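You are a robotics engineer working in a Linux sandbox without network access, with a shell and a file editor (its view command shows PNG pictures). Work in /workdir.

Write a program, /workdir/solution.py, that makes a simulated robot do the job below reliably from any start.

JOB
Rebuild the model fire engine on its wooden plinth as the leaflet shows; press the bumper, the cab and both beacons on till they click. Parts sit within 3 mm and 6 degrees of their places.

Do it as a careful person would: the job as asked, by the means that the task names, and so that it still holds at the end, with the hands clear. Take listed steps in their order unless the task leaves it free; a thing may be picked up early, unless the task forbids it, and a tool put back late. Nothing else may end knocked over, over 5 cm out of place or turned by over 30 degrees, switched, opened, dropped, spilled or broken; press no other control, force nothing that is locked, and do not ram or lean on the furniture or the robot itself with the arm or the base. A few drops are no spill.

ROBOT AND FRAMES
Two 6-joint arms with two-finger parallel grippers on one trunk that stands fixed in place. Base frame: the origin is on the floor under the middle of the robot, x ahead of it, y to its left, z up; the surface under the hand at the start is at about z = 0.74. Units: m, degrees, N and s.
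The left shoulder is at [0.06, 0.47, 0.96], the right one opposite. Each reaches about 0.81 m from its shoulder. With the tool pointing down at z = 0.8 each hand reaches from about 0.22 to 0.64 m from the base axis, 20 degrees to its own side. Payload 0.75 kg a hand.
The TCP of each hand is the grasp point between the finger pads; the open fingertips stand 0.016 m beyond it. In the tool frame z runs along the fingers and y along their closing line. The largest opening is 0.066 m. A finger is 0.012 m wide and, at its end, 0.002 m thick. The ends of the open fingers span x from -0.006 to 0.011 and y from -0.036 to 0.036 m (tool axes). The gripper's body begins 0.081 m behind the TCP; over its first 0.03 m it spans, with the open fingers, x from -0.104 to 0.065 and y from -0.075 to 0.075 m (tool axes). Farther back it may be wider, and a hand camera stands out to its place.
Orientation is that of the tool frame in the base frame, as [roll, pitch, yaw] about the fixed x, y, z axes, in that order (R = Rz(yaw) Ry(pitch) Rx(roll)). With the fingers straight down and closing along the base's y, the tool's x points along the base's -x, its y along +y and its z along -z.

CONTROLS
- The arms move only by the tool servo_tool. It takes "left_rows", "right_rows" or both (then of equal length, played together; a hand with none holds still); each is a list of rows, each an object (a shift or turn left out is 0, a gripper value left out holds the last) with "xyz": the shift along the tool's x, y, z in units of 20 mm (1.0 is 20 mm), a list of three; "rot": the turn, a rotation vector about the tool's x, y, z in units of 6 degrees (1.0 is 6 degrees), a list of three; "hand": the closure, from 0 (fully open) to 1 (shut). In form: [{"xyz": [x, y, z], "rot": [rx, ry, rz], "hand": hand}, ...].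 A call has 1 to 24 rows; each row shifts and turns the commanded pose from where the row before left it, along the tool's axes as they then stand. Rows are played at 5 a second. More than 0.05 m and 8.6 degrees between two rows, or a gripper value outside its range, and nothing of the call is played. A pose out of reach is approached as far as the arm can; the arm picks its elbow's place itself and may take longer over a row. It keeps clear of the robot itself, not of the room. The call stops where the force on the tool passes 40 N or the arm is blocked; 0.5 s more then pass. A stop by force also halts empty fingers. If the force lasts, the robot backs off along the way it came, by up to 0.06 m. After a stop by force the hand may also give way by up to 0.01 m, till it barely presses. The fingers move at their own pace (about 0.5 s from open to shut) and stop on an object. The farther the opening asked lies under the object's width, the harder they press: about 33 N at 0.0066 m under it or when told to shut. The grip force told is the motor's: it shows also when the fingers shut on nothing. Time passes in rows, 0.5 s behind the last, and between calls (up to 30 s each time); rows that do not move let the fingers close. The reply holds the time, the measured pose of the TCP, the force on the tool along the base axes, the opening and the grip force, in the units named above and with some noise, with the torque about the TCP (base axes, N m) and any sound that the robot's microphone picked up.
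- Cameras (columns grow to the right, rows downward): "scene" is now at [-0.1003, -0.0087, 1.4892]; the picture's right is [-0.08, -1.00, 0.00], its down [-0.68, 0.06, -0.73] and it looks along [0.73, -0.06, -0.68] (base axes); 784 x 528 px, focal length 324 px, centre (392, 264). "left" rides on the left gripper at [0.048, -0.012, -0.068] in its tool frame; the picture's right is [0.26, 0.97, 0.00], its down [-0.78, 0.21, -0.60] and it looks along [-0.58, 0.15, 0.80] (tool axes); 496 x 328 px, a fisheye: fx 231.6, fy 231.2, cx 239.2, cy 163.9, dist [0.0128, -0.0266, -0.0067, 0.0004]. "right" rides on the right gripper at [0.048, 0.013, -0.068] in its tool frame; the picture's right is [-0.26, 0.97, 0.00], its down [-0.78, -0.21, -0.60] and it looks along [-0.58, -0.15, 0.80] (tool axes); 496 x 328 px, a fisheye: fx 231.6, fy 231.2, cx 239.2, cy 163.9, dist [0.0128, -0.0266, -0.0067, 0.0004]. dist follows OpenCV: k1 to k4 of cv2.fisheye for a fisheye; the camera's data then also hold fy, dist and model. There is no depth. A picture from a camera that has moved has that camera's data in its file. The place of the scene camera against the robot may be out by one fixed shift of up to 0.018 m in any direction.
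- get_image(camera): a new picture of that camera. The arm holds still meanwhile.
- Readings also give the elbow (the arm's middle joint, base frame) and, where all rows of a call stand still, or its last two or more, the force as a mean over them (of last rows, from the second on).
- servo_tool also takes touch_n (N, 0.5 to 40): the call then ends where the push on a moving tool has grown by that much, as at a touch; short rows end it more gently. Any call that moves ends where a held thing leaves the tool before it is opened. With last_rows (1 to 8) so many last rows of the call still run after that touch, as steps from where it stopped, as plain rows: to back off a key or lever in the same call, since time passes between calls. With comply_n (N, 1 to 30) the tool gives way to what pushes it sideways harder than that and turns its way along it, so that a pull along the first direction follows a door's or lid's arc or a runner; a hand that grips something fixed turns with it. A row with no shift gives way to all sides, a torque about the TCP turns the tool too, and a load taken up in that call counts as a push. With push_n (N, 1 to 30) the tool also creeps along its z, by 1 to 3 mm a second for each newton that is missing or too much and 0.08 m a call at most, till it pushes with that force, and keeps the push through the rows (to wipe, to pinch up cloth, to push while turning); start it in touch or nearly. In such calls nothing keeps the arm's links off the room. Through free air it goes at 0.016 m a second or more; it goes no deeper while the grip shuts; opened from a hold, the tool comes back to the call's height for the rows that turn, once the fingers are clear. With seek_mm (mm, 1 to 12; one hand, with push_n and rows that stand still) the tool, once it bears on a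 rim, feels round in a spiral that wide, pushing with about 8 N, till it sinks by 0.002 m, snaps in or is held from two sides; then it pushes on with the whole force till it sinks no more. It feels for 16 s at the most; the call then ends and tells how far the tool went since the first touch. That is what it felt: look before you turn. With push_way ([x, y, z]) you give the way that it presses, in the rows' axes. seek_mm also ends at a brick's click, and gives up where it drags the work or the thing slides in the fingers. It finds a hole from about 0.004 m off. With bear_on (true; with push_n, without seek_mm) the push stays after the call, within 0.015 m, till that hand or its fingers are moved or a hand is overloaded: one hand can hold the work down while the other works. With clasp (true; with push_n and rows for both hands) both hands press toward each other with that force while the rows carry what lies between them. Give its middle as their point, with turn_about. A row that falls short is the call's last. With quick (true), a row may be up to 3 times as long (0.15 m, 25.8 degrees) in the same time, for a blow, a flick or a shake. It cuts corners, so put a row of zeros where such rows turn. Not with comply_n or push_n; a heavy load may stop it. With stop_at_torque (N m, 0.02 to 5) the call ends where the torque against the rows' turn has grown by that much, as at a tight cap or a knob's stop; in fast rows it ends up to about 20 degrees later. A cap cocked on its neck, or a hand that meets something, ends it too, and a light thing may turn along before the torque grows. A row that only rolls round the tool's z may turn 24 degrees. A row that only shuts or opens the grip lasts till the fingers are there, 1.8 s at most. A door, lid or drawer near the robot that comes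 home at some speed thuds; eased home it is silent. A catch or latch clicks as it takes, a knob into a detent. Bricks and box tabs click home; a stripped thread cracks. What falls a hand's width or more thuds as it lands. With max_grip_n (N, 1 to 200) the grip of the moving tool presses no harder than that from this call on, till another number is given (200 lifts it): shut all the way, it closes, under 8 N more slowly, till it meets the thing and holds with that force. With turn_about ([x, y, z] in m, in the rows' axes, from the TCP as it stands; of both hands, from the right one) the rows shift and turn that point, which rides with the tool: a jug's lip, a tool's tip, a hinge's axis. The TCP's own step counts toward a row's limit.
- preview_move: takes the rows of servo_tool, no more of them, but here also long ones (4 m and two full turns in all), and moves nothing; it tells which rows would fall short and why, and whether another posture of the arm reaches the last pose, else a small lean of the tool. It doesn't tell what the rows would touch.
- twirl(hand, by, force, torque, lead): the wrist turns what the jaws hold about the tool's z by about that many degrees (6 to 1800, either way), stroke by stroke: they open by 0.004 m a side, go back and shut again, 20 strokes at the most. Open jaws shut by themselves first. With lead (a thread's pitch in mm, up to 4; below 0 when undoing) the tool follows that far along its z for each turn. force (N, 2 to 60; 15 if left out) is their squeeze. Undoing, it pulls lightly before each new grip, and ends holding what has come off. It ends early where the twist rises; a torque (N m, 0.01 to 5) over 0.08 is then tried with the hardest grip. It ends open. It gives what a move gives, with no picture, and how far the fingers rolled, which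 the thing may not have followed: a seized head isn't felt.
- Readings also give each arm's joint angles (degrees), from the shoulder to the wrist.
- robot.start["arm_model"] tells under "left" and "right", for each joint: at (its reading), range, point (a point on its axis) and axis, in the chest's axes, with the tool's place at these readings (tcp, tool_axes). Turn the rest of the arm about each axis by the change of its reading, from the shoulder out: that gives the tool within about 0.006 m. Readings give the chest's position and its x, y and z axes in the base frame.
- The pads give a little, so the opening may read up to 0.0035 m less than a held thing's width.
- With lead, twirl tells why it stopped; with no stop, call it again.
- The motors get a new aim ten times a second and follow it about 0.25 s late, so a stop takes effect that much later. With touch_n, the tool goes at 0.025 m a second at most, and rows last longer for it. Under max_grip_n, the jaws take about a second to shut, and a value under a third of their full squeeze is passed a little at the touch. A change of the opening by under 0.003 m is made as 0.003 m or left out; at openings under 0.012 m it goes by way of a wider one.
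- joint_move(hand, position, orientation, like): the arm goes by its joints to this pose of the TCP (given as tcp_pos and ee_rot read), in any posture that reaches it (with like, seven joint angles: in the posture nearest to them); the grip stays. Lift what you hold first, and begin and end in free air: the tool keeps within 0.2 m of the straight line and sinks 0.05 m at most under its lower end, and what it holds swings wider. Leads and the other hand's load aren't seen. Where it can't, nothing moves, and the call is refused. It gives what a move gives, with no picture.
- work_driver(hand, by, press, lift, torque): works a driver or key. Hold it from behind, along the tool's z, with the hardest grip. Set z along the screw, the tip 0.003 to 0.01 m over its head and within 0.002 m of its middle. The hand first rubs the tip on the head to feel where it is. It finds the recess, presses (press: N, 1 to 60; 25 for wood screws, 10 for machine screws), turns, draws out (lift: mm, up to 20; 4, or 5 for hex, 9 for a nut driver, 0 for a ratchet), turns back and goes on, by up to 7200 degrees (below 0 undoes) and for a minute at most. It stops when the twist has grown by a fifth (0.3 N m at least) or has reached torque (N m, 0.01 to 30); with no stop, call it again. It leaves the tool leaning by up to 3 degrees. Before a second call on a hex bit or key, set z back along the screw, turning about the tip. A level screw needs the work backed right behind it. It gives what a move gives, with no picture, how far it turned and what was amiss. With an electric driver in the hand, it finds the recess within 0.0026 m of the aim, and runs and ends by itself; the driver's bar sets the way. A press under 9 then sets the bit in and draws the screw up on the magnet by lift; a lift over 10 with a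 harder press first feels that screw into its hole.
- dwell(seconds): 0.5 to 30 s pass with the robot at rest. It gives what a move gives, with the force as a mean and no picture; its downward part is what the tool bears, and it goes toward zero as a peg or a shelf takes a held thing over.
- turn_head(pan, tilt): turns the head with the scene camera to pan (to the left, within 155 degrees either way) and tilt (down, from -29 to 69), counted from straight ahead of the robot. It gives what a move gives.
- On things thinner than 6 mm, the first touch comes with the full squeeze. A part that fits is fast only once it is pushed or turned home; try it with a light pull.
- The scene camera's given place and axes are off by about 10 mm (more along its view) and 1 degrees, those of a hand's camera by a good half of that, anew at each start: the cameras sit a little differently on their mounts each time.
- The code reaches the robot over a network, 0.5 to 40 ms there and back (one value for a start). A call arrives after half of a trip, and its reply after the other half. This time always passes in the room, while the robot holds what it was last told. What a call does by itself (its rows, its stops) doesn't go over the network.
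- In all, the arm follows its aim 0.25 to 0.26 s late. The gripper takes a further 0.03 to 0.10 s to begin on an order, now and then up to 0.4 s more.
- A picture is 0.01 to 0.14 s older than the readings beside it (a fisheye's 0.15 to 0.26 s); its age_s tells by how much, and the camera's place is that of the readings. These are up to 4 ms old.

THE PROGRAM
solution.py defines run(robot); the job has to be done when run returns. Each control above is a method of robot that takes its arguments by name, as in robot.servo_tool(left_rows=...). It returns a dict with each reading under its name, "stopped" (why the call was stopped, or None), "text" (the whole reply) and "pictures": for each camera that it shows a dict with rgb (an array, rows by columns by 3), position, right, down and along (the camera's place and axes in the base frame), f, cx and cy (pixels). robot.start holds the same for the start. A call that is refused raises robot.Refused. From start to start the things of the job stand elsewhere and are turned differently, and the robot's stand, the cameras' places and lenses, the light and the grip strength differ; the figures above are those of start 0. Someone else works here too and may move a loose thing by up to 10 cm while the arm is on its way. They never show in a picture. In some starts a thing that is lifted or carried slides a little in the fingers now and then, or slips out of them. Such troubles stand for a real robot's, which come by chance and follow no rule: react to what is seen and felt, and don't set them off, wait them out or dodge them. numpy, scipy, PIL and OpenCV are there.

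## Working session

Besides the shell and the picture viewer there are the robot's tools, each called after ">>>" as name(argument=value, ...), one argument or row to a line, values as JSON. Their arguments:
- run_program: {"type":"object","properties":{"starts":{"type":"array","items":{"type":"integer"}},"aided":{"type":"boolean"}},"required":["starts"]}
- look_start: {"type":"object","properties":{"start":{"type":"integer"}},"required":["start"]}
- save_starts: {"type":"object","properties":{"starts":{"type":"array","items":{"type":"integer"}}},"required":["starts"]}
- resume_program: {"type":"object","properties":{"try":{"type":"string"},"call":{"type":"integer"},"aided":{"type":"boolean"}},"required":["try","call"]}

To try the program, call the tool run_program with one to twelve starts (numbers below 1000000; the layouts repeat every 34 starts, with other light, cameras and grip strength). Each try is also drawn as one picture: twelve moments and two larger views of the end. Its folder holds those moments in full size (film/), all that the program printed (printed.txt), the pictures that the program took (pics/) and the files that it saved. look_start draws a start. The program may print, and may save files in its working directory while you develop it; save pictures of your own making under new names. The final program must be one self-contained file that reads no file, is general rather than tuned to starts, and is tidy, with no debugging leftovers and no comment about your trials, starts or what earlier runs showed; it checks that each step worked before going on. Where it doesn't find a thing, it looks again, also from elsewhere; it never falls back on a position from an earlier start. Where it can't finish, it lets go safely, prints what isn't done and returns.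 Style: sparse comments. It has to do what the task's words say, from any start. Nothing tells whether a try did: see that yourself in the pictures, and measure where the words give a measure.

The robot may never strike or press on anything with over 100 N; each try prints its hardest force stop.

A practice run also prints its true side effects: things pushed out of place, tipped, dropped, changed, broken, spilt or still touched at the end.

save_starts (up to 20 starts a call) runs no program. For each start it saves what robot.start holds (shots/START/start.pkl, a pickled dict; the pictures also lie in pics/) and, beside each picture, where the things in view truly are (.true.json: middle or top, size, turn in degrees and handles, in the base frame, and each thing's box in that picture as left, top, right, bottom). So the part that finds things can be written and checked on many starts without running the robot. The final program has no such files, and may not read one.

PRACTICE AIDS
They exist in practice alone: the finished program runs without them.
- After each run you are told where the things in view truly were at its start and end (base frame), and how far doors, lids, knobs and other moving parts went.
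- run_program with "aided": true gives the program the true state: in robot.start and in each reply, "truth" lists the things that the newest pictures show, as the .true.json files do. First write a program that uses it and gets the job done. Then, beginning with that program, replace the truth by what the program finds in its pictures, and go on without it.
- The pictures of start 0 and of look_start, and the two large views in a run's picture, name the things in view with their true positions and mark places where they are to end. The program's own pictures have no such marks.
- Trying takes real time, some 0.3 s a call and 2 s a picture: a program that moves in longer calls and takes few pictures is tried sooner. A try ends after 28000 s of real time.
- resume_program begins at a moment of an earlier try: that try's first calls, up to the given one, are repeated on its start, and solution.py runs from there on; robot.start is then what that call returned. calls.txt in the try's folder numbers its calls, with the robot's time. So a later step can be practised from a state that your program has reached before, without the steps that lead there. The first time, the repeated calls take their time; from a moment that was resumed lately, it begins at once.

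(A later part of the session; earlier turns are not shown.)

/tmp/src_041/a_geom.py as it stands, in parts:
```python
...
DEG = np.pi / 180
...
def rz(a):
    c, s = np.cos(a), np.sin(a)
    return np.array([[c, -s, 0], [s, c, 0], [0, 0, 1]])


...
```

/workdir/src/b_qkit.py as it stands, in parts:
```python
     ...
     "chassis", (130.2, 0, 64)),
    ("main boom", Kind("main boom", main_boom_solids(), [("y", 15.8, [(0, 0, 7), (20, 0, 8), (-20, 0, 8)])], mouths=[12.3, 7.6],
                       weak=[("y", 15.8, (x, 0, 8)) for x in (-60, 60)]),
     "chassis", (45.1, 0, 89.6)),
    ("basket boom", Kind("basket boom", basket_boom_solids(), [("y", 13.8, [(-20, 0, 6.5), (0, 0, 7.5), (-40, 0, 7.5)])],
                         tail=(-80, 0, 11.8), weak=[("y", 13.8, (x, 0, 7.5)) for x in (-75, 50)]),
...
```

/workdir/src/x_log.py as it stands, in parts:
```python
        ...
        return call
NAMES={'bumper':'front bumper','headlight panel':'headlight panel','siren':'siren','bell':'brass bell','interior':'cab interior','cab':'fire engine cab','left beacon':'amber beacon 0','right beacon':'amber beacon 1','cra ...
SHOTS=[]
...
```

```bash
cd /workdir && cat > /tmp/lat2.py <<'EOF'
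from dev import *
N=['boom turret','main boom','basket boom','rescue basket']
for d in sys.argv[1:]:
    log=pickle.load(open('runs/%s/log.pkl'%d.replace('_','_start'),'rb'))['log']; tr={}; last=None
    print(d)
    for i,(m,a,r) in enumerate(log):
        for t in r.get('truth') or []: tr[t['name']]=t
        if 'main boom' in tr and tr['main boom']['centre'][2]>0.84 and r.get('truth'):
            c=tr['fire engine chassis']
            s=' | '.join('%5.1f z%3.0f y%4.0f'%(((np.array(tr[n]['centre'])-c['centre'])*1000@rz(c['yaw']*DEG))[1],tr[n]['centre'][2]*1000,tr[n]['yaw']) if tr[n]['centre'][2]>0.82 and abs(tr[n]['centre'][0]-c['centre'][0])<0.02 else '-' for n in N)
            if s!=last: print('  ',i,'%.0f'%r['time'],m,s)
            last=s
EOF
./py /tmp/lat2.py 042_204 031_129 032_135; sed -n '/PLAN basket boom/,$p' runs/042_start204/notes.txt | grep -E "watch|thread|STEADY|steady|PLAN|SITS" | cut -c1-170 | head -40
```

```text
042_204
   1057 1268 servo_tool   1.0 z828 y-179 |  -0.0 z881 y -89 | - | -
   1060 1270 servo_tool   1.0 z828 y-179 |  -1.0 z864 y -89 | - | -
   1061 1271 servo_tool   1.0 z828 y-179 |  -1.0 z863 y -89 | - | -
   1063 1273 servo_tool   1.0 z828 y-179 |  -0.0 z864 y -89 | - | -
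   1066 1275 servo_tool   1.0 z828 y-179 |   1.0 z862 y -89 | - | -
   1067 1276 servo_tool   1.0 z828 y-179 |  -0.0 z861 y -89 | - | -
   1068 1277 servo_tool   1.0 z828 y-179 |  -0.0 z860 y -89 | - | -
   1069 1277 servo_tool   1.0 z828 y-179 |  -0.0 z861 y -90 | - | -
   1070 1278 servo_tool   1.0 z828 y-179 |   1.0 z861 y -90 | - | -
   1071 1279 servo_tool   1.0 z828 y-179 |  -0.0 z861 y -90 | - | -
   1072 1280 servo_tool   1.0 z828 y-179 |  -0.0 z860 y -89 | - | -
   1073 1281 servo_tool   1.0 z828 y-179 |   1.0 z861 y -90 | - | -
   1074 1282 servo_tool   1.0 z828 y-179 |  -0.0 z861 y -89 | - | -
   1075 1282 servo_tool   1.0 z828 y-179 |  -1.0 z859 y -90 | - | -
   1077 1284 servo_tool   1.0 z828 y-179 |  -0.0 z861 y -89 | - | -
   1078 1284 servo_tool   1.0 z828 y-179 |  -0.0 z861 y -90 | - | -
   1079 1285 servo_tool   1.0 z828 y-179 |  -0.0 z860 y -89 | - | -
   1081 1287 servo_tool   1.0 z828 y-179 |   1.0 z860 y -89 | - | -
   1082 1288 servo_tool   1.0 z828 y-179 |  -0.0 z859 y -89 | - | -
   1083 1288 servo_tool   1.0 z828 y-179 |  -0.0 z860 y -89 | - | -
   1084 1289 servo_tool   1.0 z828 y-179 |   1.0 z860 y -89 | - | -
   1085 1290 servo_tool   1.0 z828 y-179 |  -1.0 z858 y -89 | - | -
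   1086 1290 servo_tool   1.0 z828 y-179 |  -0.0 z856 y -89 | - | -
   1087 1291 servo_tool   1.0 z828 y-179 |  -0.0 z858 y -89 | - | -
   1088 1292 servo_tool   1.0 z828 y-179 |  -0.0 z857 y -89 | - | -
   1089 1293 servo_tool   1.0 z828 y-179 |   1.0 z857 y -89 | - | -
   1090 1294 servo_tool   1.0 z828 y-179 |  -1.0 z856 y -89 | - | -
   1091 1294 servo_tool   1.0 z828 y-179 |  -0.0 z857 y -89 | - | -
   1092 1295 servo_tool   1.0 z828 y-179 |   1.0 z858 y -89 | - | -
   1093 1296 servo_tool   1.0 z828 y-179 |  -1.0 z856 y -89 | - | -
   1094 1296 servo_tool   1.0 z828 y-179 |  -0.0 z856 y -89 | - | -
   1096 1298 servo_tool   1.0 z828 y-179 |   1.0 z856 y -89 | - | -
   1097 1299 servo_tool   1.0 z828 y-179 |  -0.0 z856 y -89 | - | -
   1098 1300 servo_tool   1.0 z828 y-179 |   1.0 z855 y -89 | - | -
   1099 1300 servo_tool   1.0 z828 y-179 |  -1.0 z854 y -89 | - | -
   1100 1301 servo_tool   1.0 z828 y-179 |  -0.0 z855 y -89 | - | -
   1101 1302 servo_tool   1.0 z828 y-179 |  -0.0 z853 y -89 | - | -
   1102 1302 servo_tool   1.0 z828 y-179 |  -0.0 z851 y -89 | - | -
   1103 1303 servo_tool   1.0 z828 y-179 |  -0.0 z849 y -89 | - | -
   1105 1305 servo_tool   1.0 z828 y-179 |  -0.0 z848 y -89 | - | -
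   1107 1306 servo_tool   1.0 z828 y-179 |   1.0 z849 y -89 | - | -
   1108 1307 servo_tool   1.0 z828 y-179 |   1.0 z848 y -89 | - | -
   1141 1347 servo_tool   1.0 z828 y-179 |   1.0 z848 y -89 |  -0.0 z886 y -90 | -
   1144 1350 servo_tool   1.0 z828 y-179 |   1.0 z848 y -89 |  -1.0 z871 y -89 | -
   1145 1350 servo_tool   1.0 z828 y-179 |   1.0 z848 y -89 |  -0.0 z868 y -89 | -
   1146 1351 servo_tool   1.0 z828 y-179 |   1.0 z848 y -89 |  -0.0 z868 y -90 | -
   1148 1353 dwell   1.0 z828 y-179 |   1.0 z848 y -89 |  -0.0 z869 y -90 | -
   1150 1354 servo_tool   1.0 z828 y-179 |   1.0 z848 y -89 |   1.0 z868 y -89 | -
   1151 1355 servo_tool   1.0 z828 y-179 |   1.0 z848 y -89 |   1.0 z867 y -90 | -
   1152 1356 servo_tool   1.0 z828 y-179 |  -0.0 z848 y -89 |  -1.0 z864 y -90 | -
   1153 1357 servo_tool   1.0 z828 y-179 |  -0.0 z848 y -89 |  -0.0 z864 y -90 | -
   1154 1358 servo_tool   1.0 z828 y-179 |  -0.0 z848 y -89 |   1.0 z865 y -89 | -
   1155 1358 servo_tool   1.0 z828 y-179 |  -0.0 z848 y -89 |  -0.0 z863 y -89 | -
   1156 1359 servo_tool   1.0 z829 y-179 |  -0.0 z848 y -90 |  -0.0 z863 y -89 | -
   1157 1360 servo_tool   1.0 z829 y-180 |  -0.0 z849 y -90 |  -0.0 z863 y -89 | -
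   1158 1360 servo_tool   1.0 z828 y-180 |  -0.0 z848 y -90 |  -0.0 z862 y -89 | -
   1159 1361 servo_tool   1.0 z829 y-179 |   1.0 z849 y -90 |   1.0 z859 y -90 | -
   1160 1362 servo_tool   1.0 z828 y-180 |  -0.0 z849 y -90 |   1.0 z858 y -89 | -
   1161 1363 servo_tool   1.0 z828 y-180 |  -0.0 z848 y -90 |  -0.0 z858 y -90 | -
   1162 1364 servo_tool   1.0 z829 y-179 |   1.0 z849 y -90 |   1.0 z858 y -90 | -
   1163 1364 servo_tool   1.0 z829 y-179 |   1.0 z848 y -90 |   2.0 z858 y -90 | -
   1164 1365 servo_tool   1.0 z828 y-179 |   1.0 z848 y -90 |   1.0 z858 y -90 | -
   1195 1402 servo_tool   1.0 z828 y-179 |   1.0 z848 y -90 |   1.0 z858 y -90 |  -3.0 z895 y -89
   1198 1406 servo_tool   1.0 z828 y-179 |   1.0 z848 y -90 |   1.0 z858 y -90 |  -2.0 z895 y -89
   1217 1426 servo_tool   1.0 z828 y-179 |   1.0 z848 y -90 |   1.0 z858 y -90 |  -0.0 z880 y -90
   1218 1426 servo_tool   1.0 z828 y-179 |   1.0 z848 y -90 |   1.0 z858 y -90 |  -0.0 z877 y -90
   1219 1427 servo_tool   1.0 z828 y-179 |   1.0 z848 y -90 |   1.0 z858 y -90 |   1.0 z878 y -89
   1220 1428 servo_tool   1.0 z828 y-179 |   1.0 z848 y -90 |   1.0 z858 y -90 |   2.0 z878 y -89
   1222 1430 dwell   1.0 z828 y-179 |   1.0 z848 y -90 |   1.0 z858 y -90 |   1.0 z879 y -89
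   1224 1431 servo_tool   1.0 z828 y-179 |   1.0 z848 y -90 |   1.0 z858 y -90 |   1.0 z876 y -89
   1225 1432 servo_tool   1.0 z828 y-179 |   1.0 z848 y -90 |   1.0 z858 y -90 |   1.0 z876 y -90
   1226 1432 servo_tool   1.0 z828 y-179 |   1.0 z848 y -90 |   1.0 z858 y -90 |   2.0 z876 y -90
   1227 1433 servo_tool   1.0 z828 y-179 |   1.0 z848 y -90 |   1.0 z858 y -90 |   2.0 z874 y -90
   1228 1434 servo_tool   1.0 z828 y-179 |   1.0 z848 y -90 |   1.0 z858 y -90 |   2.0 z873 y -90
   1229 1435 servo_tool   1.0 z828 y-179 |   1.0 z848 y -90 |   1.0 z858 y -90 |   2.0 z872 y -89
   1230 1436 servo_tool   1.0 z828 y-179 |   1.0 z848 y -90 |   1.0 z858 y -90 |   1.0 z870 y -89
   1231 1436 servo_tool   1.0 z828 y-179 |   1.0 z848 y -90 |   1.0 z858 y -89 |   2.0 z869 y -89
   1232 1437 servo_tool   1.0 z828 y-179 |   1.0 z848 y -90 |   1.0 z858 y -89 |   3.0 z869 y -89
   1233 1438 servo_tool   1.0 z828 y-179 |   1.0 z848 y -90 |   1.0 z858 y -89 |   3.0 z868 y -89
031_129
   1433 1563 servo_tool  -1.0 z828 y -90 |  -0.0 z882 y -91 | - | -
   1436 1565 servo_tool  -1.0 z828 y -90 |   1.0 z866 y -90 | - | -
   1437 1566 servo_tool  -1.0 z828 y -90 |  -0.0 z863 y -90 | - | -
   1438 1566 servo_tool  -1.0 z828 y -90 |  -2.0 z862 y -90 | - | -
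   1439 1567 servo_tool  -1.0 z828 y -90 |  -1.0 z862 y -90 | - | -
   1440 1568 servo_tool  -1.0 z828 y -90 |  -1.0 z863 y -90 | - | -
   1441 1569 servo_tool  -1.0 z828 y -90 |  -1.0 z866 y -90 | - | -
   1444 1571 servo_tool  -1.0 z828 y -90 |  -0.0 z865 y -90 | - | -
   1445 1572 servo_tool  -1.0 z828 y -90 |  -2.0 z857 y -90 | - | -
   1446 1572 servo_tool  -1.0 z828 y -90 |  -1.0 z861 y -90 | - | -
   1447 1573 servo_tool  -1.0 z828 y -90 |  -1.0 z863 y -90 | - | -
   1448 1574 servo_tool  -1.0 z828 y -90 |  -1.0 z862 y -90 | - | -
   1449 1575 servo_tool  -1.0 z828 y -90 |  -0.0 z862 y -90 | - | -
   1451 1576 servo_tool  -1.0 z828 y -90 |  -1.0 z861 y -90 | - | -
   1452 1577 servo_tool  -1.0 z828 y -90 |  -0.0 z861 y -90 | - | -
   1453 1578 servo_tool  -1.0 z828 y -90 |  -2.0 z860 y -90 | - | -
   1454 1578 servo_tool  -1.0 z828 y -90 |  -1.0 z860 y -91 | - | -
   1455 1579 servo_tool  -1.0 z828 y -90 |  -0.0 z859 y -90 | - | -
   1456 1580 servo_tool  -1.0 z828 y -90 |  -0.0 z858 y -90 | - | -
   1457 1581 servo_tool  -1.0 z828 y -90 |  -1.0 z857 y -90 | - | -
   1458 1582 servo_tool  -1.0 z828 y -90 |  -1.0 z854 y -90 | - | -
   1461 1584 servo_tool  -1.0 z828 y -90 |  -1.0 z850 y -90 | - | -
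   1462 1584 servo_tool  -1.0 z828 y -90 |  -1.0 z849 y -90 | - | -
   1464 1586 servo_tool  -1.0 z828 y -90 |  -1.0 z848 y -90 | - | -
   1498 1625 servo_tool  -1.0 z828 y -90 |  -1.0 z848 y -90 |  -3.0 z886 y -91 | -
   1501 1627 servo_tool  -1.0 z828 y -90 |  -1.0 z848 y -90 |  -2.0 z871 y -90 | -
   1502 1628 servo_tool  -1.0 z828 y -90 |  -1.0 z848 y -90 |  -3.0 z867 y -91 | -
   1503 1628 servo_tool  -1.0 z828 y -90 |  -1.0 z848 y -90 |  -2.0 z868 y -90 | -
   1504 1629 servo_tool  -1.0 z828 y -90 |  -1.0 z848 y -90 |  -1.0 z869 y -90 | -
   1505 1630 servo_tool  -1.0 z828 y -90 |  -1.0 z848 y -90 |  -1.0 z871 y -90 | -
   1506 1631 servo_tool  -1.0 z828 y -90 |  -1.0 z848 y -90 |   1.0 z871 y -90 | -
   1507 1632 dwell  -1.0 z828 y -90 |  -1.0 z848 y -90 |  -0.0 z870 y -90 | -
   1509 1633 servo_tool  -1.0 z828 y -90 |  -1.0 z848 y -90 |  -0.0 z867 y -91 | -
   1510 1634 servo_tool  -1.0 z828 y -90 |  -1.0 z848 y -90 |  -0.0 z866 y -91 | -
   1511 1634 servo_tool  -1.0 z828 y -90 |  -1.0 z848 y -90 |  -1.0 z866 y -91 | -
   1512 1635 servo_tool  -1.0 z828 y -90 |  -1.0 z848 y -90 |  -1.0 z864 y -90 | -
   1513 1636 servo_tool  -1.0 z828 y -90 |  -1.0 z848 y -90 |  -1.0 z863 y -90 | -
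   1514 1637 servo_tool  -1.0 z828 y -90 |  -0.0 z848 y -91 |  -0.0 z862 y -91 | -
   1515 1637 servo_tool  -1.0 z828 y -90 |  -0.0 z848 y -90 |  -0.0 z860 y -90 | -
   1517 1639 servo_tool  -1.0 z828 y -90 |  -0.0 z848 y -90 |  -0.0 z859 y -90 | -
   1518 1640 servo_tool  -1.0 z828 y -90 |  -0.0 z849 y -91 |  -0.0 z858 y -91 | -
   1519 1640 servo_tool  -1.0 z828 y -90 |  -0.0 z848 y -90 |  -0.0 z860 y -91 | -
   1520 1641 servo_tool  -1.0 z828 y -90 |  -0.0 z848 y -90 |  -0.0 z858 y -91 | -
   1552 1679 servo_tool  -1.0 z828 y -90 |  -0.0 z848 y -90 |  -0.0 z858 y -91 |  -2.0 z895 y  90
   1556 1687 servo_tool  -1.0 z828 y -90 |  -0.0 z848 y -90 |  -0.0 z858 y -91 |  -1.0 z895 y  90
   1568 1696 servo_tool  -1.0 z828 y -90 |  -0.0 z848 y -90 |  -0.0 z858 y -91 |  -1.0 z878 y  89
   1569 1697 servo_tool  -1.0 z828 y -90 |  -0.0 z848 y -90 |  -0.0 z858 y -91 |  -1.0 z876 y  90
   1570 1697 servo_tool  -1.0 z828 y -90 |  -0.0 z848 y -90 |  -0.0 z858 y -91 |  -1.0 z877 y  90
   1571 1698 dwell  -1.0 z828 y -90 |  -0.0 z848 y -90 |  -0.0 z858 y -91 |  -1.0 z878 y  90
   1573 1700 servo_tool  -1.0 z828 y -90 |  -0.0 z848 y -90 |  -0.0 z858 y -91 |  -1.0 z878 y  89
   1574 1700 servo_tool  -1.0 z828 y -90 |  -0.0 z848 y -90 |  -0.0 z858 y -91 |  -1.0 z875 y  89
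   1575 1701 servo_tool  -1.0 z828 y -90 |  -0.0 z848 y -90 |  -0.0 z858 y -91 |  -1.0 z873 y  89
   1576 1702 servo_tool  -1.0 z828 y -90 |  -0.0 z848 y -90 |  -0.0 z858 y -91 |  -1.0 z874 y  89
   1577 1703 servo_tool  -1.0 z828 y -90 |  -0.0 z848 y -90 |  -0.0 z858 y -91 |  -1.0 z874 y  90
   1578 1703 servo_tool  -1.0 z828 y -90 |  -0.0 z848 y -90 |  -0.0 z858 y -91 |  -0.0 z876 y  89
   1579 1704 servo_tool  -1.0 z828 y -90 |  -0.0 z848 y -90 |  -0.0 z858 y -91 |  -1.0 z876 y  89
   1580 1705 servo_tool  -1.0 z828 y -90 |  -0.0 z848 y -90 |  -0.0 z858 y -91 |   1.0 z875 y  89
   1581 1706 servo_tool  -1.0 z828 y -90 |  -0.0 z848 y -90 |  -0.0 z858 y -91 |  -1.0 z874 y  89
   1583 1707 servo_tool  -1.0 z828 y -90 |  -0.0 z848 y -91 |  -1.0 z858 y -91 |  -2.0 z871 y  89
   1584 1708 servo_tool  -1.0 z828 y -90 |  -0.0 z848 y -91 |  -0.0 z858 y -91 |  -1.0 z872 y  89
   1585 1709 servo_tool  -1.0 z828 y -90 |  -0.0 z848 y -90 |  -0.0 z858 y -90 |  -0.0 z870 y  89
   1586 1709 servo_tool  -1.0 z828 y -90 |  -0.0 z848 y -91 |  -1.0 z858 y -91 |  -3.0 z867 y  89
   1588 1711 servo_tool  -1.0 z828 y -90 |  -0.0 z848 y -91 |  -1.0 z858 y -91 |  -3.0 z868 y  89
032_135
   1240 1401 servo_tool   1.0 z828 y  90 |  -1.0 z879 y -90 | - | -
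   1243 1404 servo_tool   1.0 z828 y  90 |  -1.0 z866 y -89 | - | -
   1244 1405 servo_tool   1.0 z828 y  90 |   1.0 z863 y -89 | - | -
   1245 1406 dwell   1.0 z828 y  90 |   1.0 z864 y -89 | - | -
   1247 1408 servo_tool   1.0 z828 y  90 |   2.0 z862 y -89 | - | -
   1248 1408 servo_tool   1.0 z828 y  90 |  -0.0 z861 y -90 | - | -
   1249 1409 servo_tool   1.0 z828 y  90 |   1.0 z858 y -90 | - | -
   1250 1410 servo_tool   1.0 z828 y  90 |   1.0 z863 y -90 | - | -
   1251 1411 servo_tool   1.0 z828 y  90 |  -0.0 z863 y -89 | - | -
   1252 1411 servo_tool   1.0 z828 y  90 |   1.0 z861 y -90 | - | -
   1253 1412 servo_tool   1.0 z828 y  90 |   2.0 z860 y -90 | - | -
   1254 1413 servo_tool   1.0 z828 y  90 |  -0.0 z860 y -90 | - | -
   1255 1414 servo_tool   1.0 z828 y  90 |  -1.0 z860 y -90 | - | -
   1256 1414 servo_tool   1.0 z828 y  90 |  -0.0 z861 y -90 | - | -
   1257 1415 servo_tool   1.0 z828 y  90 |  -0.0 z861 y -89 | - | -
   1258 1416 servo_tool   1.0 z828 y  90 |   1.0 z862 y -89 | - | -
   1259 1416 servo_tool   1.0 z828 y  90 |  -0.0 z858 y -90 | - | -
   1260 1417 servo_tool   1.0 z828 y  90 |  -0.0 z858 y -89 | - | -
   1262 1419 servo_tool   1.0 z828 y  90 |   1.0 z858 y -89 | - | -
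   1263 1419 servo_tool   1.0 z828 y  90 |  -0.0 z858 y -90 | - | -
   1264 1420 servo_tool   1.0 z828 y  90 |  -0.0 z857 y -89 | - | -
   1265 1421 servo_tool   1.0 z828 y  90 |   1.0 z856 y -90 | - | -
   1266 1421 servo_tool   1.0 z828 y  90 |  -0.0 z855 y -90 | - | -
   1267 1422 servo_tool   1.0 z828 y  90 |  -0.0 z854 y -90 | - | -
   1268 1423 servo_tool   1.0 z828 y  90 |  -0.0 z849 y -90 | - | -
   1269 1424 servo_tool   1.0 z828 y  90 |  -0.0 z849 y -89 | - | -
   1270 1424 servo_tool   1.0 z828 y  90 |  -0.0 z850 y -89 | - | -
   1271 1425 servo_tool   1.0 z828 y  90 |   1.0 z848 y -90 | - | -
   1272 1426 servo_tool   1.0 z828 y  90 |   1.0 z849 y -90 | - | -
   1274 1428 servo_tool   1.0 z828 y  90 |   1.0 z848 y -90 | - | -
   1305 1464 servo_tool   1.0 z828 y  90 |   1.0 z848 y -90 |   2.0 z884 y -89 | -
   1308 1467 servo_tool   1.0 z828 y  90 |   1.0 z848 y -90 |   2.0 z868 y -89 | -
   1309 1468 servo_tool   1.0 z828 y  90 |   1.0 z848 y -90 |  -1.0 z865 y -89 | -
   1310 1469 servo_tool   1.0 z828 y  90 |   1.0 z848 y -90 |  -1.0 z867 y -89 | -
   1311 1469 servo_tool   1.0 z828 y  90 |   1.0 z848 y -90 |  -0.0 z871 y -89 | -
   1312 1470 servo_tool   1.0 z828 y  90 |   1.0 z848 y -90 |   1.0 z872 y -89 | -
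   1313 1471 servo_tool   1.0 z828 y  90 |   1.0 z848 y -90 |  -0.0 z868 y -89 | -
   1314 1472 dwell   1.0 z828 y  90 |   1.0 z848 y -90 |  -1.0 z867 y -89 | -
   1316 1473 servo_tool   1.0 z828 y  90 |   1.0 z848 y -90 |  -0.0 z867 y -89 | -
   1317 1474 servo_tool   1.0 z828 y  90 |   1.0 z848 y -90 |   1.0 z865 y -90 | -
   1318 1475 servo_tool   1.0 z828 y  90 |   1.0 z848 y -90 |   1.0 z866 y -89 | -
   1319 1475 servo_tool   1.0 z828 y  90 |   1.0 z848 y -90 |  -0.0 z866 y -90 | -
   1320 1476 servo_tool   1.0 z828 y  90 |  -0.0 z848 y -90 |  -1.0 z864 y -89 | -
   1322 1478 servo_tool   1.0 z828 y  90 |  -0.0 z848 y -90 |  -0.0 z864 y -89 | -
   1324 1479 servo_tool   1.0 z828 y  90 |  -0.0 z848 y -90 |  -1.0 z865 y -90 | -
   1325 1480 servo_tool   1.0 z828 y  90 |  -0.0 z848 y -90 |   1.0 z865 y -90 | -
   1326 1481 servo_tool   1.0 z828 y  90 |  -0.0 z848 y -90 |   1.0 z865 y -89 | -
   1327 1481 servo_tool   1.0 z828 y  90 |  -0.0 z848 y -90 |  -1.0 z865 y -89 | -
   1328 1482 servo_tool   1.0 z828 y  90 |  -0.0 z848 y -90 |  -0.0 z865 y -89 | -
   1329 1483 servo_tool   1.0 z828 y  90 |  -0.0 z848 y -89 |   1.0 z864 y -89 | -
   1330 1484 servo_tool   1.0 z828 y  90 |   1.0 z848 y -89 |   1.0 z864 y -90 | -
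   1331 1484 servo_tool   1.0 z828 y  90 |   1.0 z848 y -89 |  -0.0 z865 y -89 | -
   1332 1485 servo_tool   1.0 z828 y  90 |   1.0 z848 y -89 |   1.0 z865 y -89 | -
   1335 1487 servo_tool   1.0 z828 y  90 |  -0.0 z848 y -90 |  -0.0 z863 y -89 | -
   1336 1488 servo_tool   1.0 z828 y  90 |  -0.0 z848 y -90 |   1.0 z864 y -89 | -
   1337 1488 servo_tool   1.0 z828 y  90 |   1.0 z848 y -90 |   1.0 z860 y -90 | -
   1338 1489 servo_tool   1.0 z828 y  90 |  -0.0 z849 y -89 |  -0.0 z860 y -89 | -
   1339 1490 servo_tool   1.0 z828 y  90 |  -0.0 z848 y -89 |   1.0 z859 y -89 | -
   1340 1491 servo_tool   1.0 z828 y  90 |  -0.0 z848 y -89 |   1.0 z858 y -89 | -
   1341 1492 servo_tool   1.0 z829 y  90 |   1.0 z849 y -89 |   1.0 z859 y -89 | -
   1342 1493 servo_tool   1.0 z828 y  90 |  -0.0 z848 y -89 |   1.0 z858 y -89 | -
   1372 1529 servo_tool   1.0 z828 y  90 |  -0.0 z848 y -89 |   1.0 z858 y -89 |  -0.0 z891 y  91
   1373 1530 dwell   1.0 z828 y  90 |  -0.0 z848 y -89 |   1.0 z858 y -89 |  -0.0 z892 y  91
   1382 1543 servo_tool   1.0 z828 y  90 |  -0.0 z848 y -89 |   1.0 z858 y -89 |   1.0 z892 y  91
   1387 1546 servo_tool   1.0 z828 y  90 |  -0.0 z848 y -89 |   1.0 z858 y -89 |   1.0 z891 y  91
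   1393 1551 servo_tool   1.0 z828 y  90 |   1.0 z848 y -89 |   1.0 z858 y -89 |   1.0 z891 y  91
   1395 1552 servo_tool   1.0 z828 y  90 |   1.0 z848 y -89 |   1.0 z858 y -89 |   3.0 z876 y  90
   1396 1553 servo_tool   1.0 z828 y  90 |   1.0 z848 y -89 |   1.0 z858 y -89 |  -1.0 z875 y  91
   1397 1554 servo_tool   1.0 z828 y  90 |   1.0 z848 y -89 |   1.0 z858 y -89 |   2.0 z877 y  90
   1398 1555 servo_tool   1.0 z828 y  90 |   1.0 z848 y -89 |   1.0 z858 y -89 |   2.0 z878 y  91
   1399 1556 servo_tool   1.0 z828 y  90 |   1.0 z848 y -89 |   1.0 z858 y -89 |   1.0 z878 y  90
   1400 1556 dwell   1.0 z828 y  90 |   1.0 z848 y -89 |   1.0 z858 y -89 |   2.0 z878 y  90
   1402 1558 servo_tool   1.0 z828 y  90 |   1.0 z848 y -89 |   1.0 z858 y -89 |   3.0 z878 y  91
   1403 1559 servo_tool   1.0 z828 y  90 |   1.0 z848 y -89 |   1.0 z858 y -89 |   1.0 z875 y  91
   1404 1559 servo_tool   1.0 z828 y  90 |   1.0 z848 y -89 |   1.0 z858 y -89 |   2.0 z874 y  91
   1405 1560 servo_tool   1.0 z828 y  90 |   1.0 z848 y -89 |   1.0 z858 y -90 |   2.0 z876 y  91
   1406 1561 servo_tool   1.0 z828 y  90 |   1.0 z848 y -89 |   1.0 z858 y -90 |   2.0 z875 y  91
   1407 1562 servo_tool   1.0 z828 y  90 |   1.0 z848 y -90 |   1.0 z858 y -90 |  -0.0 z873 y  90
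   1408 1562 servo_tool   1.0 z828 y  90 |   1.0 z848 y -90 |   1.0 z858 y -90 |   2.0 z873 y  91
   1409 1563 servo_tool   1.0 z828 y  90 |   1.0 z848 y -90 |  -0.0 z858 y -90 |  -0.0 z870 y  91
   1410 1564 servo_tool   1.0 z828 y  90 |   1.0 z848 y -90 |  -0.0 z858 y -90 |   1.0 z870 y  91
   1411 1565 servo_tool   1.0 z828 y  90 |   1.0 z848 y -90 |   1.0 z858 y -89 |   2.0 z868 y  91
   1412 1565 servo_tool   1.0 z828 y  90 |  -0.0 z848 y -89 |   1.0 z858 y -89 |   3.0 z868 y  91
[1119] PLAN basket boom right cost 0.9 width 13.8 opening 32.0 [-108.61  -14.84    5.92] -> [ 71.51 -61.47 104.25] True [-0.    0.26 -0.97]
[1144]    watch chassis 0.09 0.03 -0.00 -0.00 0.00 0.02 0.82
[1144]    watch carrier 0.06 0.00 0.00 -0.00 0.00 0.06 0.65
[1150]    watch chassis -0.07 0.01 0.00 -0.00 0.00 -0.04 0.80
[1150]    watch carrier -0.10 -0.00 -0.00 0.00 -0.00 -0.04 0.55
[1173]    SITS basket boom 138 0.09 -0.00 1.29 0.10 0.07 -0.21 lead 0.67 there 0.71
[1173] PLAN basket right cost 0.1 width 36.0 opening 52.0 [-139.76 -289.87   13.04] -> [  71.97 -162.32  107.11] True [-0.  0. -1.]
[1198]    watch chassis 0.51 0.11 0.00 0.00 -0.00 -0.01 0.75
[1198]    watch carrier 0.77 0.09 0.01 0.00 0.00 -0.21 0.68
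[1198]    STEADY [ 0.33 -0.58 -0.74] 11.5 273.4558908134541
[1217]    steady at [ 0.52 -1.56  0.83]
[1224]    watch chassis 0.17 0.06 -0.00 0.01 -0.01 -0.03 0.76
[1224]    watch carrier -0.26 0.02 -0.00 -0.00 -0.01 0.00 0.69
[1247]    SITS basket 145 0.50 0.05 1.17 -0.06 0.79 0.52 lead 1.52 there 0.59
[1251]    SITS panel 146 -0.04 -0.03 1.12 0.27 0.01 0.08 lead 1.42 there 0.15
[1254]    SITS siren 147 -0.04 -0.30 0.58 0.36 -0.05 0.07 lead 1.05 there 0.61
[1257]    SITS bell 148 -0.11 -0.02 0.65 0.01 -0.09 0.00 lead 0.82 there 0.77
[1261]    SITS cover 149 -0.08 -0.24 -0.04 0.34 -0.16 0.02 lead 0.75 there 0.83
[1264]    SITS cradle 150 -0.02 -0.17 0.74 0.16 0.23 0.29 lead 0.80 there 0.84
[1268]    SITS ladder 151 0.08 -0.18 0.34 0.06 -0.00 -0.05 lead 0.71 there 0.83
[1272]    SITS locker 152 -0.13 -0.08 -0.04 0.08 -0.40 -0.02 lead 0.82 there 0.44
[1275]    SITS turret 153 -0.02 -0.27 0.15 0.46 -0.00 0.06 lead 0.80 there 0.71
[1278]    SITS main boom 154 0.04 -0.03 0.85 -0.11 -0.03 -0.17 lead 0.37 there 0.48
[1281]    SITS basket boom 155 -0.03 -0.03 0.43 -0.28 -0.12 -0.03 lead 0.85 there 0.72
[1284]    SITS basket 156 0.45 0.05 1.19 -0.14 0.69 0.33 lead 1.47 there 0.58
```

```bash
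cd /workdir && cat src/h_arm.py
```

```text
# Moving an arm

OPEN = 66.0
LOWEST, HIGHEST = np.array([[-100, -95, 29, -160, 18, -165], [100, 68.5, 170, 160, 120, 165]]) * DEG
BIG = np.array([False, True, True, False, False, False])
STIFFNESS = 7 / DEG  # of the big joints, in N m


class Trouble(Exception):
    """Something didn't go as planned."""


class Defeat(Exception):
    """The job can't be finished."""


def sag(q):
    return (np.array([0, 1.3 * gravity_load(q)[1], 0.65, 0, 0, 0])) * DEG


def stiction(q):
    return np.array([0.17, 0.2 + 0.65 * abs(gravity_load(q)[1]), 0.3, 0.2, 0.2, 0.2]) * DEG


class Arm:
    """One arm. Its poses are the gripper's true ones in the world frame."""

    def __init__(self, robot, side, world_from_base, scene):
        self.robot, self.side, self.scene = robot, side, scene
        self.outward = 1 if side == "left" else -1
        self.shoulder = np.array([60, 470 * self.outward, 960.0])
        self.home = inverse(self.shoulder, pose((290, 480 * self.outward, 990), ry(np.pi)))[0]
        self.sounds = ""
        self.read(robot.start)
        self.mount = inv(self.reading) @ Picture(robot.start["pictures"][side]).told
        self.cal = Calibration(self.shoulder, self.mount, world_from_base)
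        self.trim, self.told, self.highest = np.zeros(6), None, HIGHEST
        self.load, self.finger_margin, self.parked, self.mats = None, None, False, []

    def read(self, reply):
        turned = Rotation.from_euler("xyz", reply[self.side + "_ee_rot"], degrees=True).as_matrix()
        self.reading = pose(1000 * np.array(reply[self.side + "_tcp_pos"]), turned)
        self.q = inverse(self.shoulder, self.reading)[0]
        self.width = 1000 * reply[self.side + "_gripper_width"]
        self.reply = reply
        self.sounds += reply.get("heard") or ""

    @property
    def tool(self):
        return self.tool_at(self.q)

    def tool_at(self, q):
        return self.cal.camera(q) @ inv(self.mount)

    @property
    def clicked(self):
        return self.sounds.endswith("snap")

    @property
    def hand(self):
        """The gripper as things that are in the other arm's way."""
        return [Thing(BODY, self.tool)] + [Thing(FINGER, T) for T in finger_poses(self.tool, self.width)]

    def levers(self, q, point):
        """How a point of the tool moves with each joint."""
        return np.array([apply(self.tool_at(q + d), point) - apply(self.tool_at(q), point) for d in np.eye(6) * 1e-4]).T * 1e4

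    def joints(self, tool):
        return self.cal.joints(tool @ self.mount)

    def strain(self, tools, upright=1.0):
        """How awkward these tool poses are; infinite where out of reach."""
        q, span = self.cal.true_joints(tools @ self.mount)
        q = q - self.cal.x[:6]
        lean = np.arccos(np.clip(-tools[..., 2, 2], -1, 1))
        cost = (upright * (lean / (30 * DEG)) ** 2 + (np.maximum(span - 540, 0) / 35) ** 2 + 0.3 * (q[..., 5] / np.pi) ** 2
                + (np.maximum(np.maximum(LOWEST - q, q - HIGHEST) / (15 * DEG) + 1, 0) ** 2).sum(-1))
        return np.where(((q > LOWEST) & (q < self.highest)).all(-1), cost, np.inf)

    def stretch(self):
        """Gives up the shoulder's reserve."""
        self.highest = HIGHEST + np.eye(6)[1] * 1.3 * DEG

    def jump(self, q):
        """Goes by the joints to these readings; this also makes the commanded pose known."""
        self.told = forward(self.shoulder, q - sag(q))
        angles = Rotation.from_matrix(self.told[:3, :3]).as_euler("xyz", degrees=True)
        try:
            self.read(self.robot.joint_move(hand=self.side, position=(self.told[:3, 3] / 1000).tolist(), orientation=angles.tolist()))
        except self.robot.Refused:
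            self.told = forward(self.shoulder, self.q - sag(self.q))

    def play(self, commands, **options):
        """Commands these joint angles in turn. False if the robot stopped short."""
        rows = []
        for q in commands:
            goal = forward(self.shoulder, np.clip(q, LOWEST - 7 * DEG, HIGHEST + 4 * DEG))
            whole = offset(goal, self.told)
            count = int(max(np.linalg.norm(whole[:3]) / 48, np.linalg.norm(whole[3:]) / (8.3 * DEG))) + 1
            for _ in range(count):
                step = whole.reshape(2, 3) @ self.told[:3, :3] / count
                rows.append({"xyz": (step[0] / 20).tolist(), "rot": (step[1] / (6 * DEG)).tolist()})
                self.told = nudge(self.told, whole / count)
        return all(self.send(rows[i:i + 24], **options) for i in range(0, len(rows), 24))

    def send(self, rows, **options):
        self.read(self.robot.servo_tool(**{self.side + "_rows": rows}, **options))
        if self.reply["stopped"]:
            self.told = self.reading
            if self.load:
                self.read(self.robot.servo_tool(**{self.side + "_rows": [{"hand": 1}]}) | {"stopped": self.reply["stopped"]})
        if self.load and self.width < 1.2:
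            raise Trouble("the %s slipped out" % self.load.thing.kind.name)
        return not self.reply["stopped"]

    def grip(self, opening, **options):
        return self.send([{"hand": 1 - opening / OPEN}, {}], **options)

    def glide(self, corners, pace=35.0, rest=1):
        """Runs through these poses on straight legs, easing into each."""
        commands, start, q0 = [], self.tool, self.q
        for corner in corners:
            q1 = self.joints(corner)
            count = int(1.3 * max(np.linalg.norm((corner - start)[:3, 3]) / pace, np.abs(q1 - q0).max() / (8 * DEG))) + 1
            for u in np.arange(1, count + 1) / count:
                q = self.joints(self.between(start, corner, 0.5 * u + 0.25 * (1 - np.cos(np.pi * u))))
                commands.append(q - sag(q) + self.trim + np.clip((q1 - q0) / DEG, -1, 1) * stiction(q))
            start, q0 = corner, q1
        going = self.play(commands + commands[-1:] * rest)
        lag = self.q - sag(self.q) - inverse(self.shoulder, self.told)[0]
        if going and (np.abs(lag) > stiction(self.q) + 1.2 * DEG).any() and self.room(self.tool) > 8:
            self.trim[:] = 0
            self.jump(self.q)
        return going

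    def between(self, a, b, u):
        q = self.joints(a) * (1 - u) + self.joints(b) * u
        return pose(a[:3, 3] * (1 - u) + b[:3, 3] * u, self.tool_at(q)[:3, :3])

    def room(self, tool):
        skip = [self.load.thing] if self.load else []
        gap = self.scene.hand_gap(tool, self.width, skip, 20)
        return min(gap, self.scene.gap(self.load.thing.shape, tool @ self.load.place, skip, 20)) if self.load else gap

    def clear(self, a, b, margin):
        count = int(max(np.linalg.norm((b - a)[:3, 3]) / 15, np.abs(self.joints(b) - self.joints(a)).max() / (7 * DEG))) + 2
        return all(self.room(self.between(a, b, u)) > margin for u in np.linspace(0, 1, count))

    def route(self, start, goal):
        """Up, across at the lowest height that is free, and down."""
        least = 90 if np.linalg.norm((goal - start)[:2, 3]) > 60 and not self.load else 0
        for margin, height in itertools.product((16, 7), max(start[2, 3], goal[2, 3], least) + np.arange(0, 180, 20)):
            a, b = raised(start, height - start[2, 3]), raised(goal, height - goal[2, 3])
            if self.clear(a, b, margin) and all(self.clear(low, high, min(self.room(low) - 2, 4)) for low, high in ((start, a), (goal, b))):
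                return [a, b, goal]
        return None

    def travel(self, goal):
        start = self.tool
        corners = self.route(start, goal)
        if corners is None:
            hub = pose((-60, 250 * self.outward, 200), ry(np.pi))
            legs = self.route(start, hub), self.route(hub, goal)
            if None in legs:
                raise Trouble("no free way for the %s hand" % self.side)
            corners = legs[0] + legs[1]
        corners = [c for c, last in zip(corners, [start] + corners) if np.abs(c - last).max() > 1e-3] or [goal]
        self.parked = False
        if not self.glide(corners):
            raise Trouble("the %s arm was stopped on its way" % self.side)

    def step(self, goal, point=PAD, learn=True):
        """One small move toward the goal against the joints' friction. The big joints make up for the wrist."""
        q = self.joints(goal)
        moves = np.abs(q - self.q) > np.array([0, 0, 0, 0.3, 0.3, 0.25]) * DEG
        q = np.where(moves, q, self.q)
        J = self.levers(q, point)[:, :3]
        q[:3] += np.linalg.solve(J, apply(goal, point) - apply(self.tool_at(q), point))
        moves[:3] = np.abs(q - self.q)[:3] * np.linalg.norm(J, axis=0) > 0.25
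        going = self.play([q - sag(q) + self.trim + moves * np.sign(q - self.q) * stiction(q)])
        if learn:
            self.trim = np.clip(self.trim + moves * np.clip(0.6 * (q - self.q), -0.3 * DEG, 0.3 * DEG), -DEG, DEG)
        return going

    def relax(self):
        return self.play([self.q - sag(self.q) + self.trim])

    def miss(self, goal, point=PAD):
        return apply(self.tool, point) - apply(goal, point)

    def settle(self, goal, point=PAD, within=0.6, tries=10):
        for _ in range(tries):
            miss = self.miss(goal, point)
            if np.hypot(*miss[:2]) < within and abs(miss[2]) < 1.5 * within and np.linalg.norm(offset(self.tool, goal)[3:]) < 0.7 * DEG:
                return True
            self.step(goal, point)
        return False

    def lower(self, goal, point, within):
        """Leans down a little till the point is at the goal's height."""
        for dz in (0, -1, -2, -3):
            if self.miss(goal, point)[2] > within:
                self.step(raised(goal, dz), point, learn=False)

    def thread(self, goal, point, mouth, floor):
        """Lowers a point gently through a narrow place that lies so high over its goal, to 'floor' or till it is held up.

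        Till it is through it keeps to its arc round the shoulder, so that it doesn't matter when that joint slips.
        """
        arc = self.levers(self.q, point)[:, 1]
        arc, dz, waits = arc / arc[2] - UP, mouth + 2, 0
        for _ in range(60):
            miss = self.miss(goal, point)
            height, askew = miss[2], np.linalg.norm(offset(self.tool, goal)[3:]) / DEG
            aside = np.hypot(*(miss - arc * (height - mouth))[:2])
            if dz == mouth + 2 and waits < 10 and (aside > 0.4 or askew > 0.7 or not mouth + 0.5 < height < mouth + 3.2):
                waits += 1
            elif height < floor or dz < -2 or dz < min(height - 5.2, mouth - 3):
                break
            elif height > mouth - 0.5 and aside > 0.6 and waits < 15:
                waits, dz = waits + 1, max(dz, mouth + 0.5)
            else:
                dz -= 1.5
            self.step(pose(UP * dz + arc * (dz - mouth) * (height > mouth - 1.5)) @ goal, point, learn=dz > 1 and height < dz + 4.5)
            note("   down %.1f" % dz, self.miss(goal, point), offset(self.tool, goal)[3:] / DEG, self.reply[self.side + "_force"])
        return self.miss(goal, point)[2]

    def press(self, point, spot):
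        """Bears straight down on the spot, harder and harder and with a little rocking, till it clicks or the point slips off."""
        start, hold = self.q, np.zeros(6)
        rocking = np.array([(0, 0, 0, a, b, 0) for a, b in ((1, 0), (0, 1), (-1, 0), (0, -1), (0, 0))]) * 0.6 * DEG
        for force, sway in ((6, 0), (10, 0), (14, 0), (18, 0), (18, 1), (22, 0), (26, 0), (26, 1), (30, 0)):
            miss = apply(self.tool, point) - spot
            if self.clicked or miss[2] < -3 or np.hypot(*miss[:2]) > 3.2:
                break
            torques = -np.r_[1.2 * miss[:2], force] @ self.levers(self.q, point) / 1000
            lead = torques / STIFFNESS + np.sign(torques) * stiction(self.q)
            if not self.play(np.where(BIG, self.q + lead, start + hold) - sag(self.q) + (rocking if sway else np.zeros((2, 6)))):
                break
            hold += np.clip(start - self.q, -DEG, DEG)
            note("   press", force, sway, (self.q - start) / DEG, apply(self.tool, point) - spot, self.reply[self.side + "_force"], self.sounds)
        self.relax()

    def vantage(self, target, distance, wish):
        """The cost and pose of the best free view of the target. wish(headings, tilts) rates the ways to look."""
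        ways = np.array(list(itertools.product(np.arange(0, 360, 10) * DEG, np.arange(0, 56, 7) * DEG, (1, 1.2, 1.45))))
        tools = np.array([pose(target, rz(heading) @ ry(np.pi - tilt)) @ pose((0, 0, -distance * farther), ry(36 * DEG))
                          for heading, tilt, farther in ways]) @ pose(-self.mount[:3, 3])
        costs = wish(ways[:, 0], ways[:, 1]) + 6 * (ways[:, 2] - 1) + self.strain(tools, 0.1)

        def check(i):
            free = self.room(tools[i]) > 14 and not self.scene.blocks(apply(tools[i], self.mount[:3, 3]), target)
            return 0 if free else np.inf, tools[i]

        return (cheapest(costs, check, 400) or (None, np.inf, None))[1:]

    def look(self):
        self.read(self.robot.dwell(seconds=0.5))
        pic = Picture(self.robot.get_image(camera=self.side)["pictures"][self.side])
        sight = sight_grid(pic, self.cal.camera(self.q), self.cal.doubt(self.q))
        if sight:
            self.cal.learn(self.q, *sight)
        pic.T, pic.sure, pic.sightings, pic.opening = self.cal.camera(self.q), bool(sight), self.cal.sightings, self.width
        if self.finger_margin:
            self.mask_fingers(pic)
        return pic

    def appraise(self, *pictures):
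        """Works out what in these pictures isn't the bare table, by the mat's colour in this camera."""
        for pic in pictures:
            mat = grown(pic.green, -3) & pic.free
            if mat.sum() > 3000:
                self.mats.append(np.median(tints(pic)[mat], 0))
        for pic in pictures:
            pic.mat = np.median(self.mats, 0)
            pic.evidence = paint_evidence(pic)
        return pictures[-1]

    def mask_fingers(self, pic):
        for T in finger_poses(pic.T @ inv(self.mount), pic.opening):
            pic.free = (pic.free & ~grown(pic.covered(FINGER.solids[:1], T), self.finger_margin)
                        & ~grown(pic.covered(FINGER.solids[1:], T), 2 * self.finger_margin))

    def fit_fingers(self, pictures):
        """Finds how the camera sits against the fingers."""
        guess = inv(nudge(self.cal.mount, self.cal.x[12:18]))
        views = []
        for pic in pictures:
            tips = pic.seen_from(np.eye(4))
            for place in finger_poses(np.eye(4), pic.opening):
                cut = [(BLACK, block(BLACK, 25, (-10, 25), (-22, 30))[1])]
                views.append((tips.seen_from(np.eye(4), pic.frame & tips.covered(cut, guess @ place)), place, []))
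        tool, _, share = fit_shape(FINGERTIP, guess, views, spread(2.5, 2.5), (14, 10, 7, 5, 3, 2, 2))
        self.mount, self.finger_margin = inv(tool), 3
        return share
```

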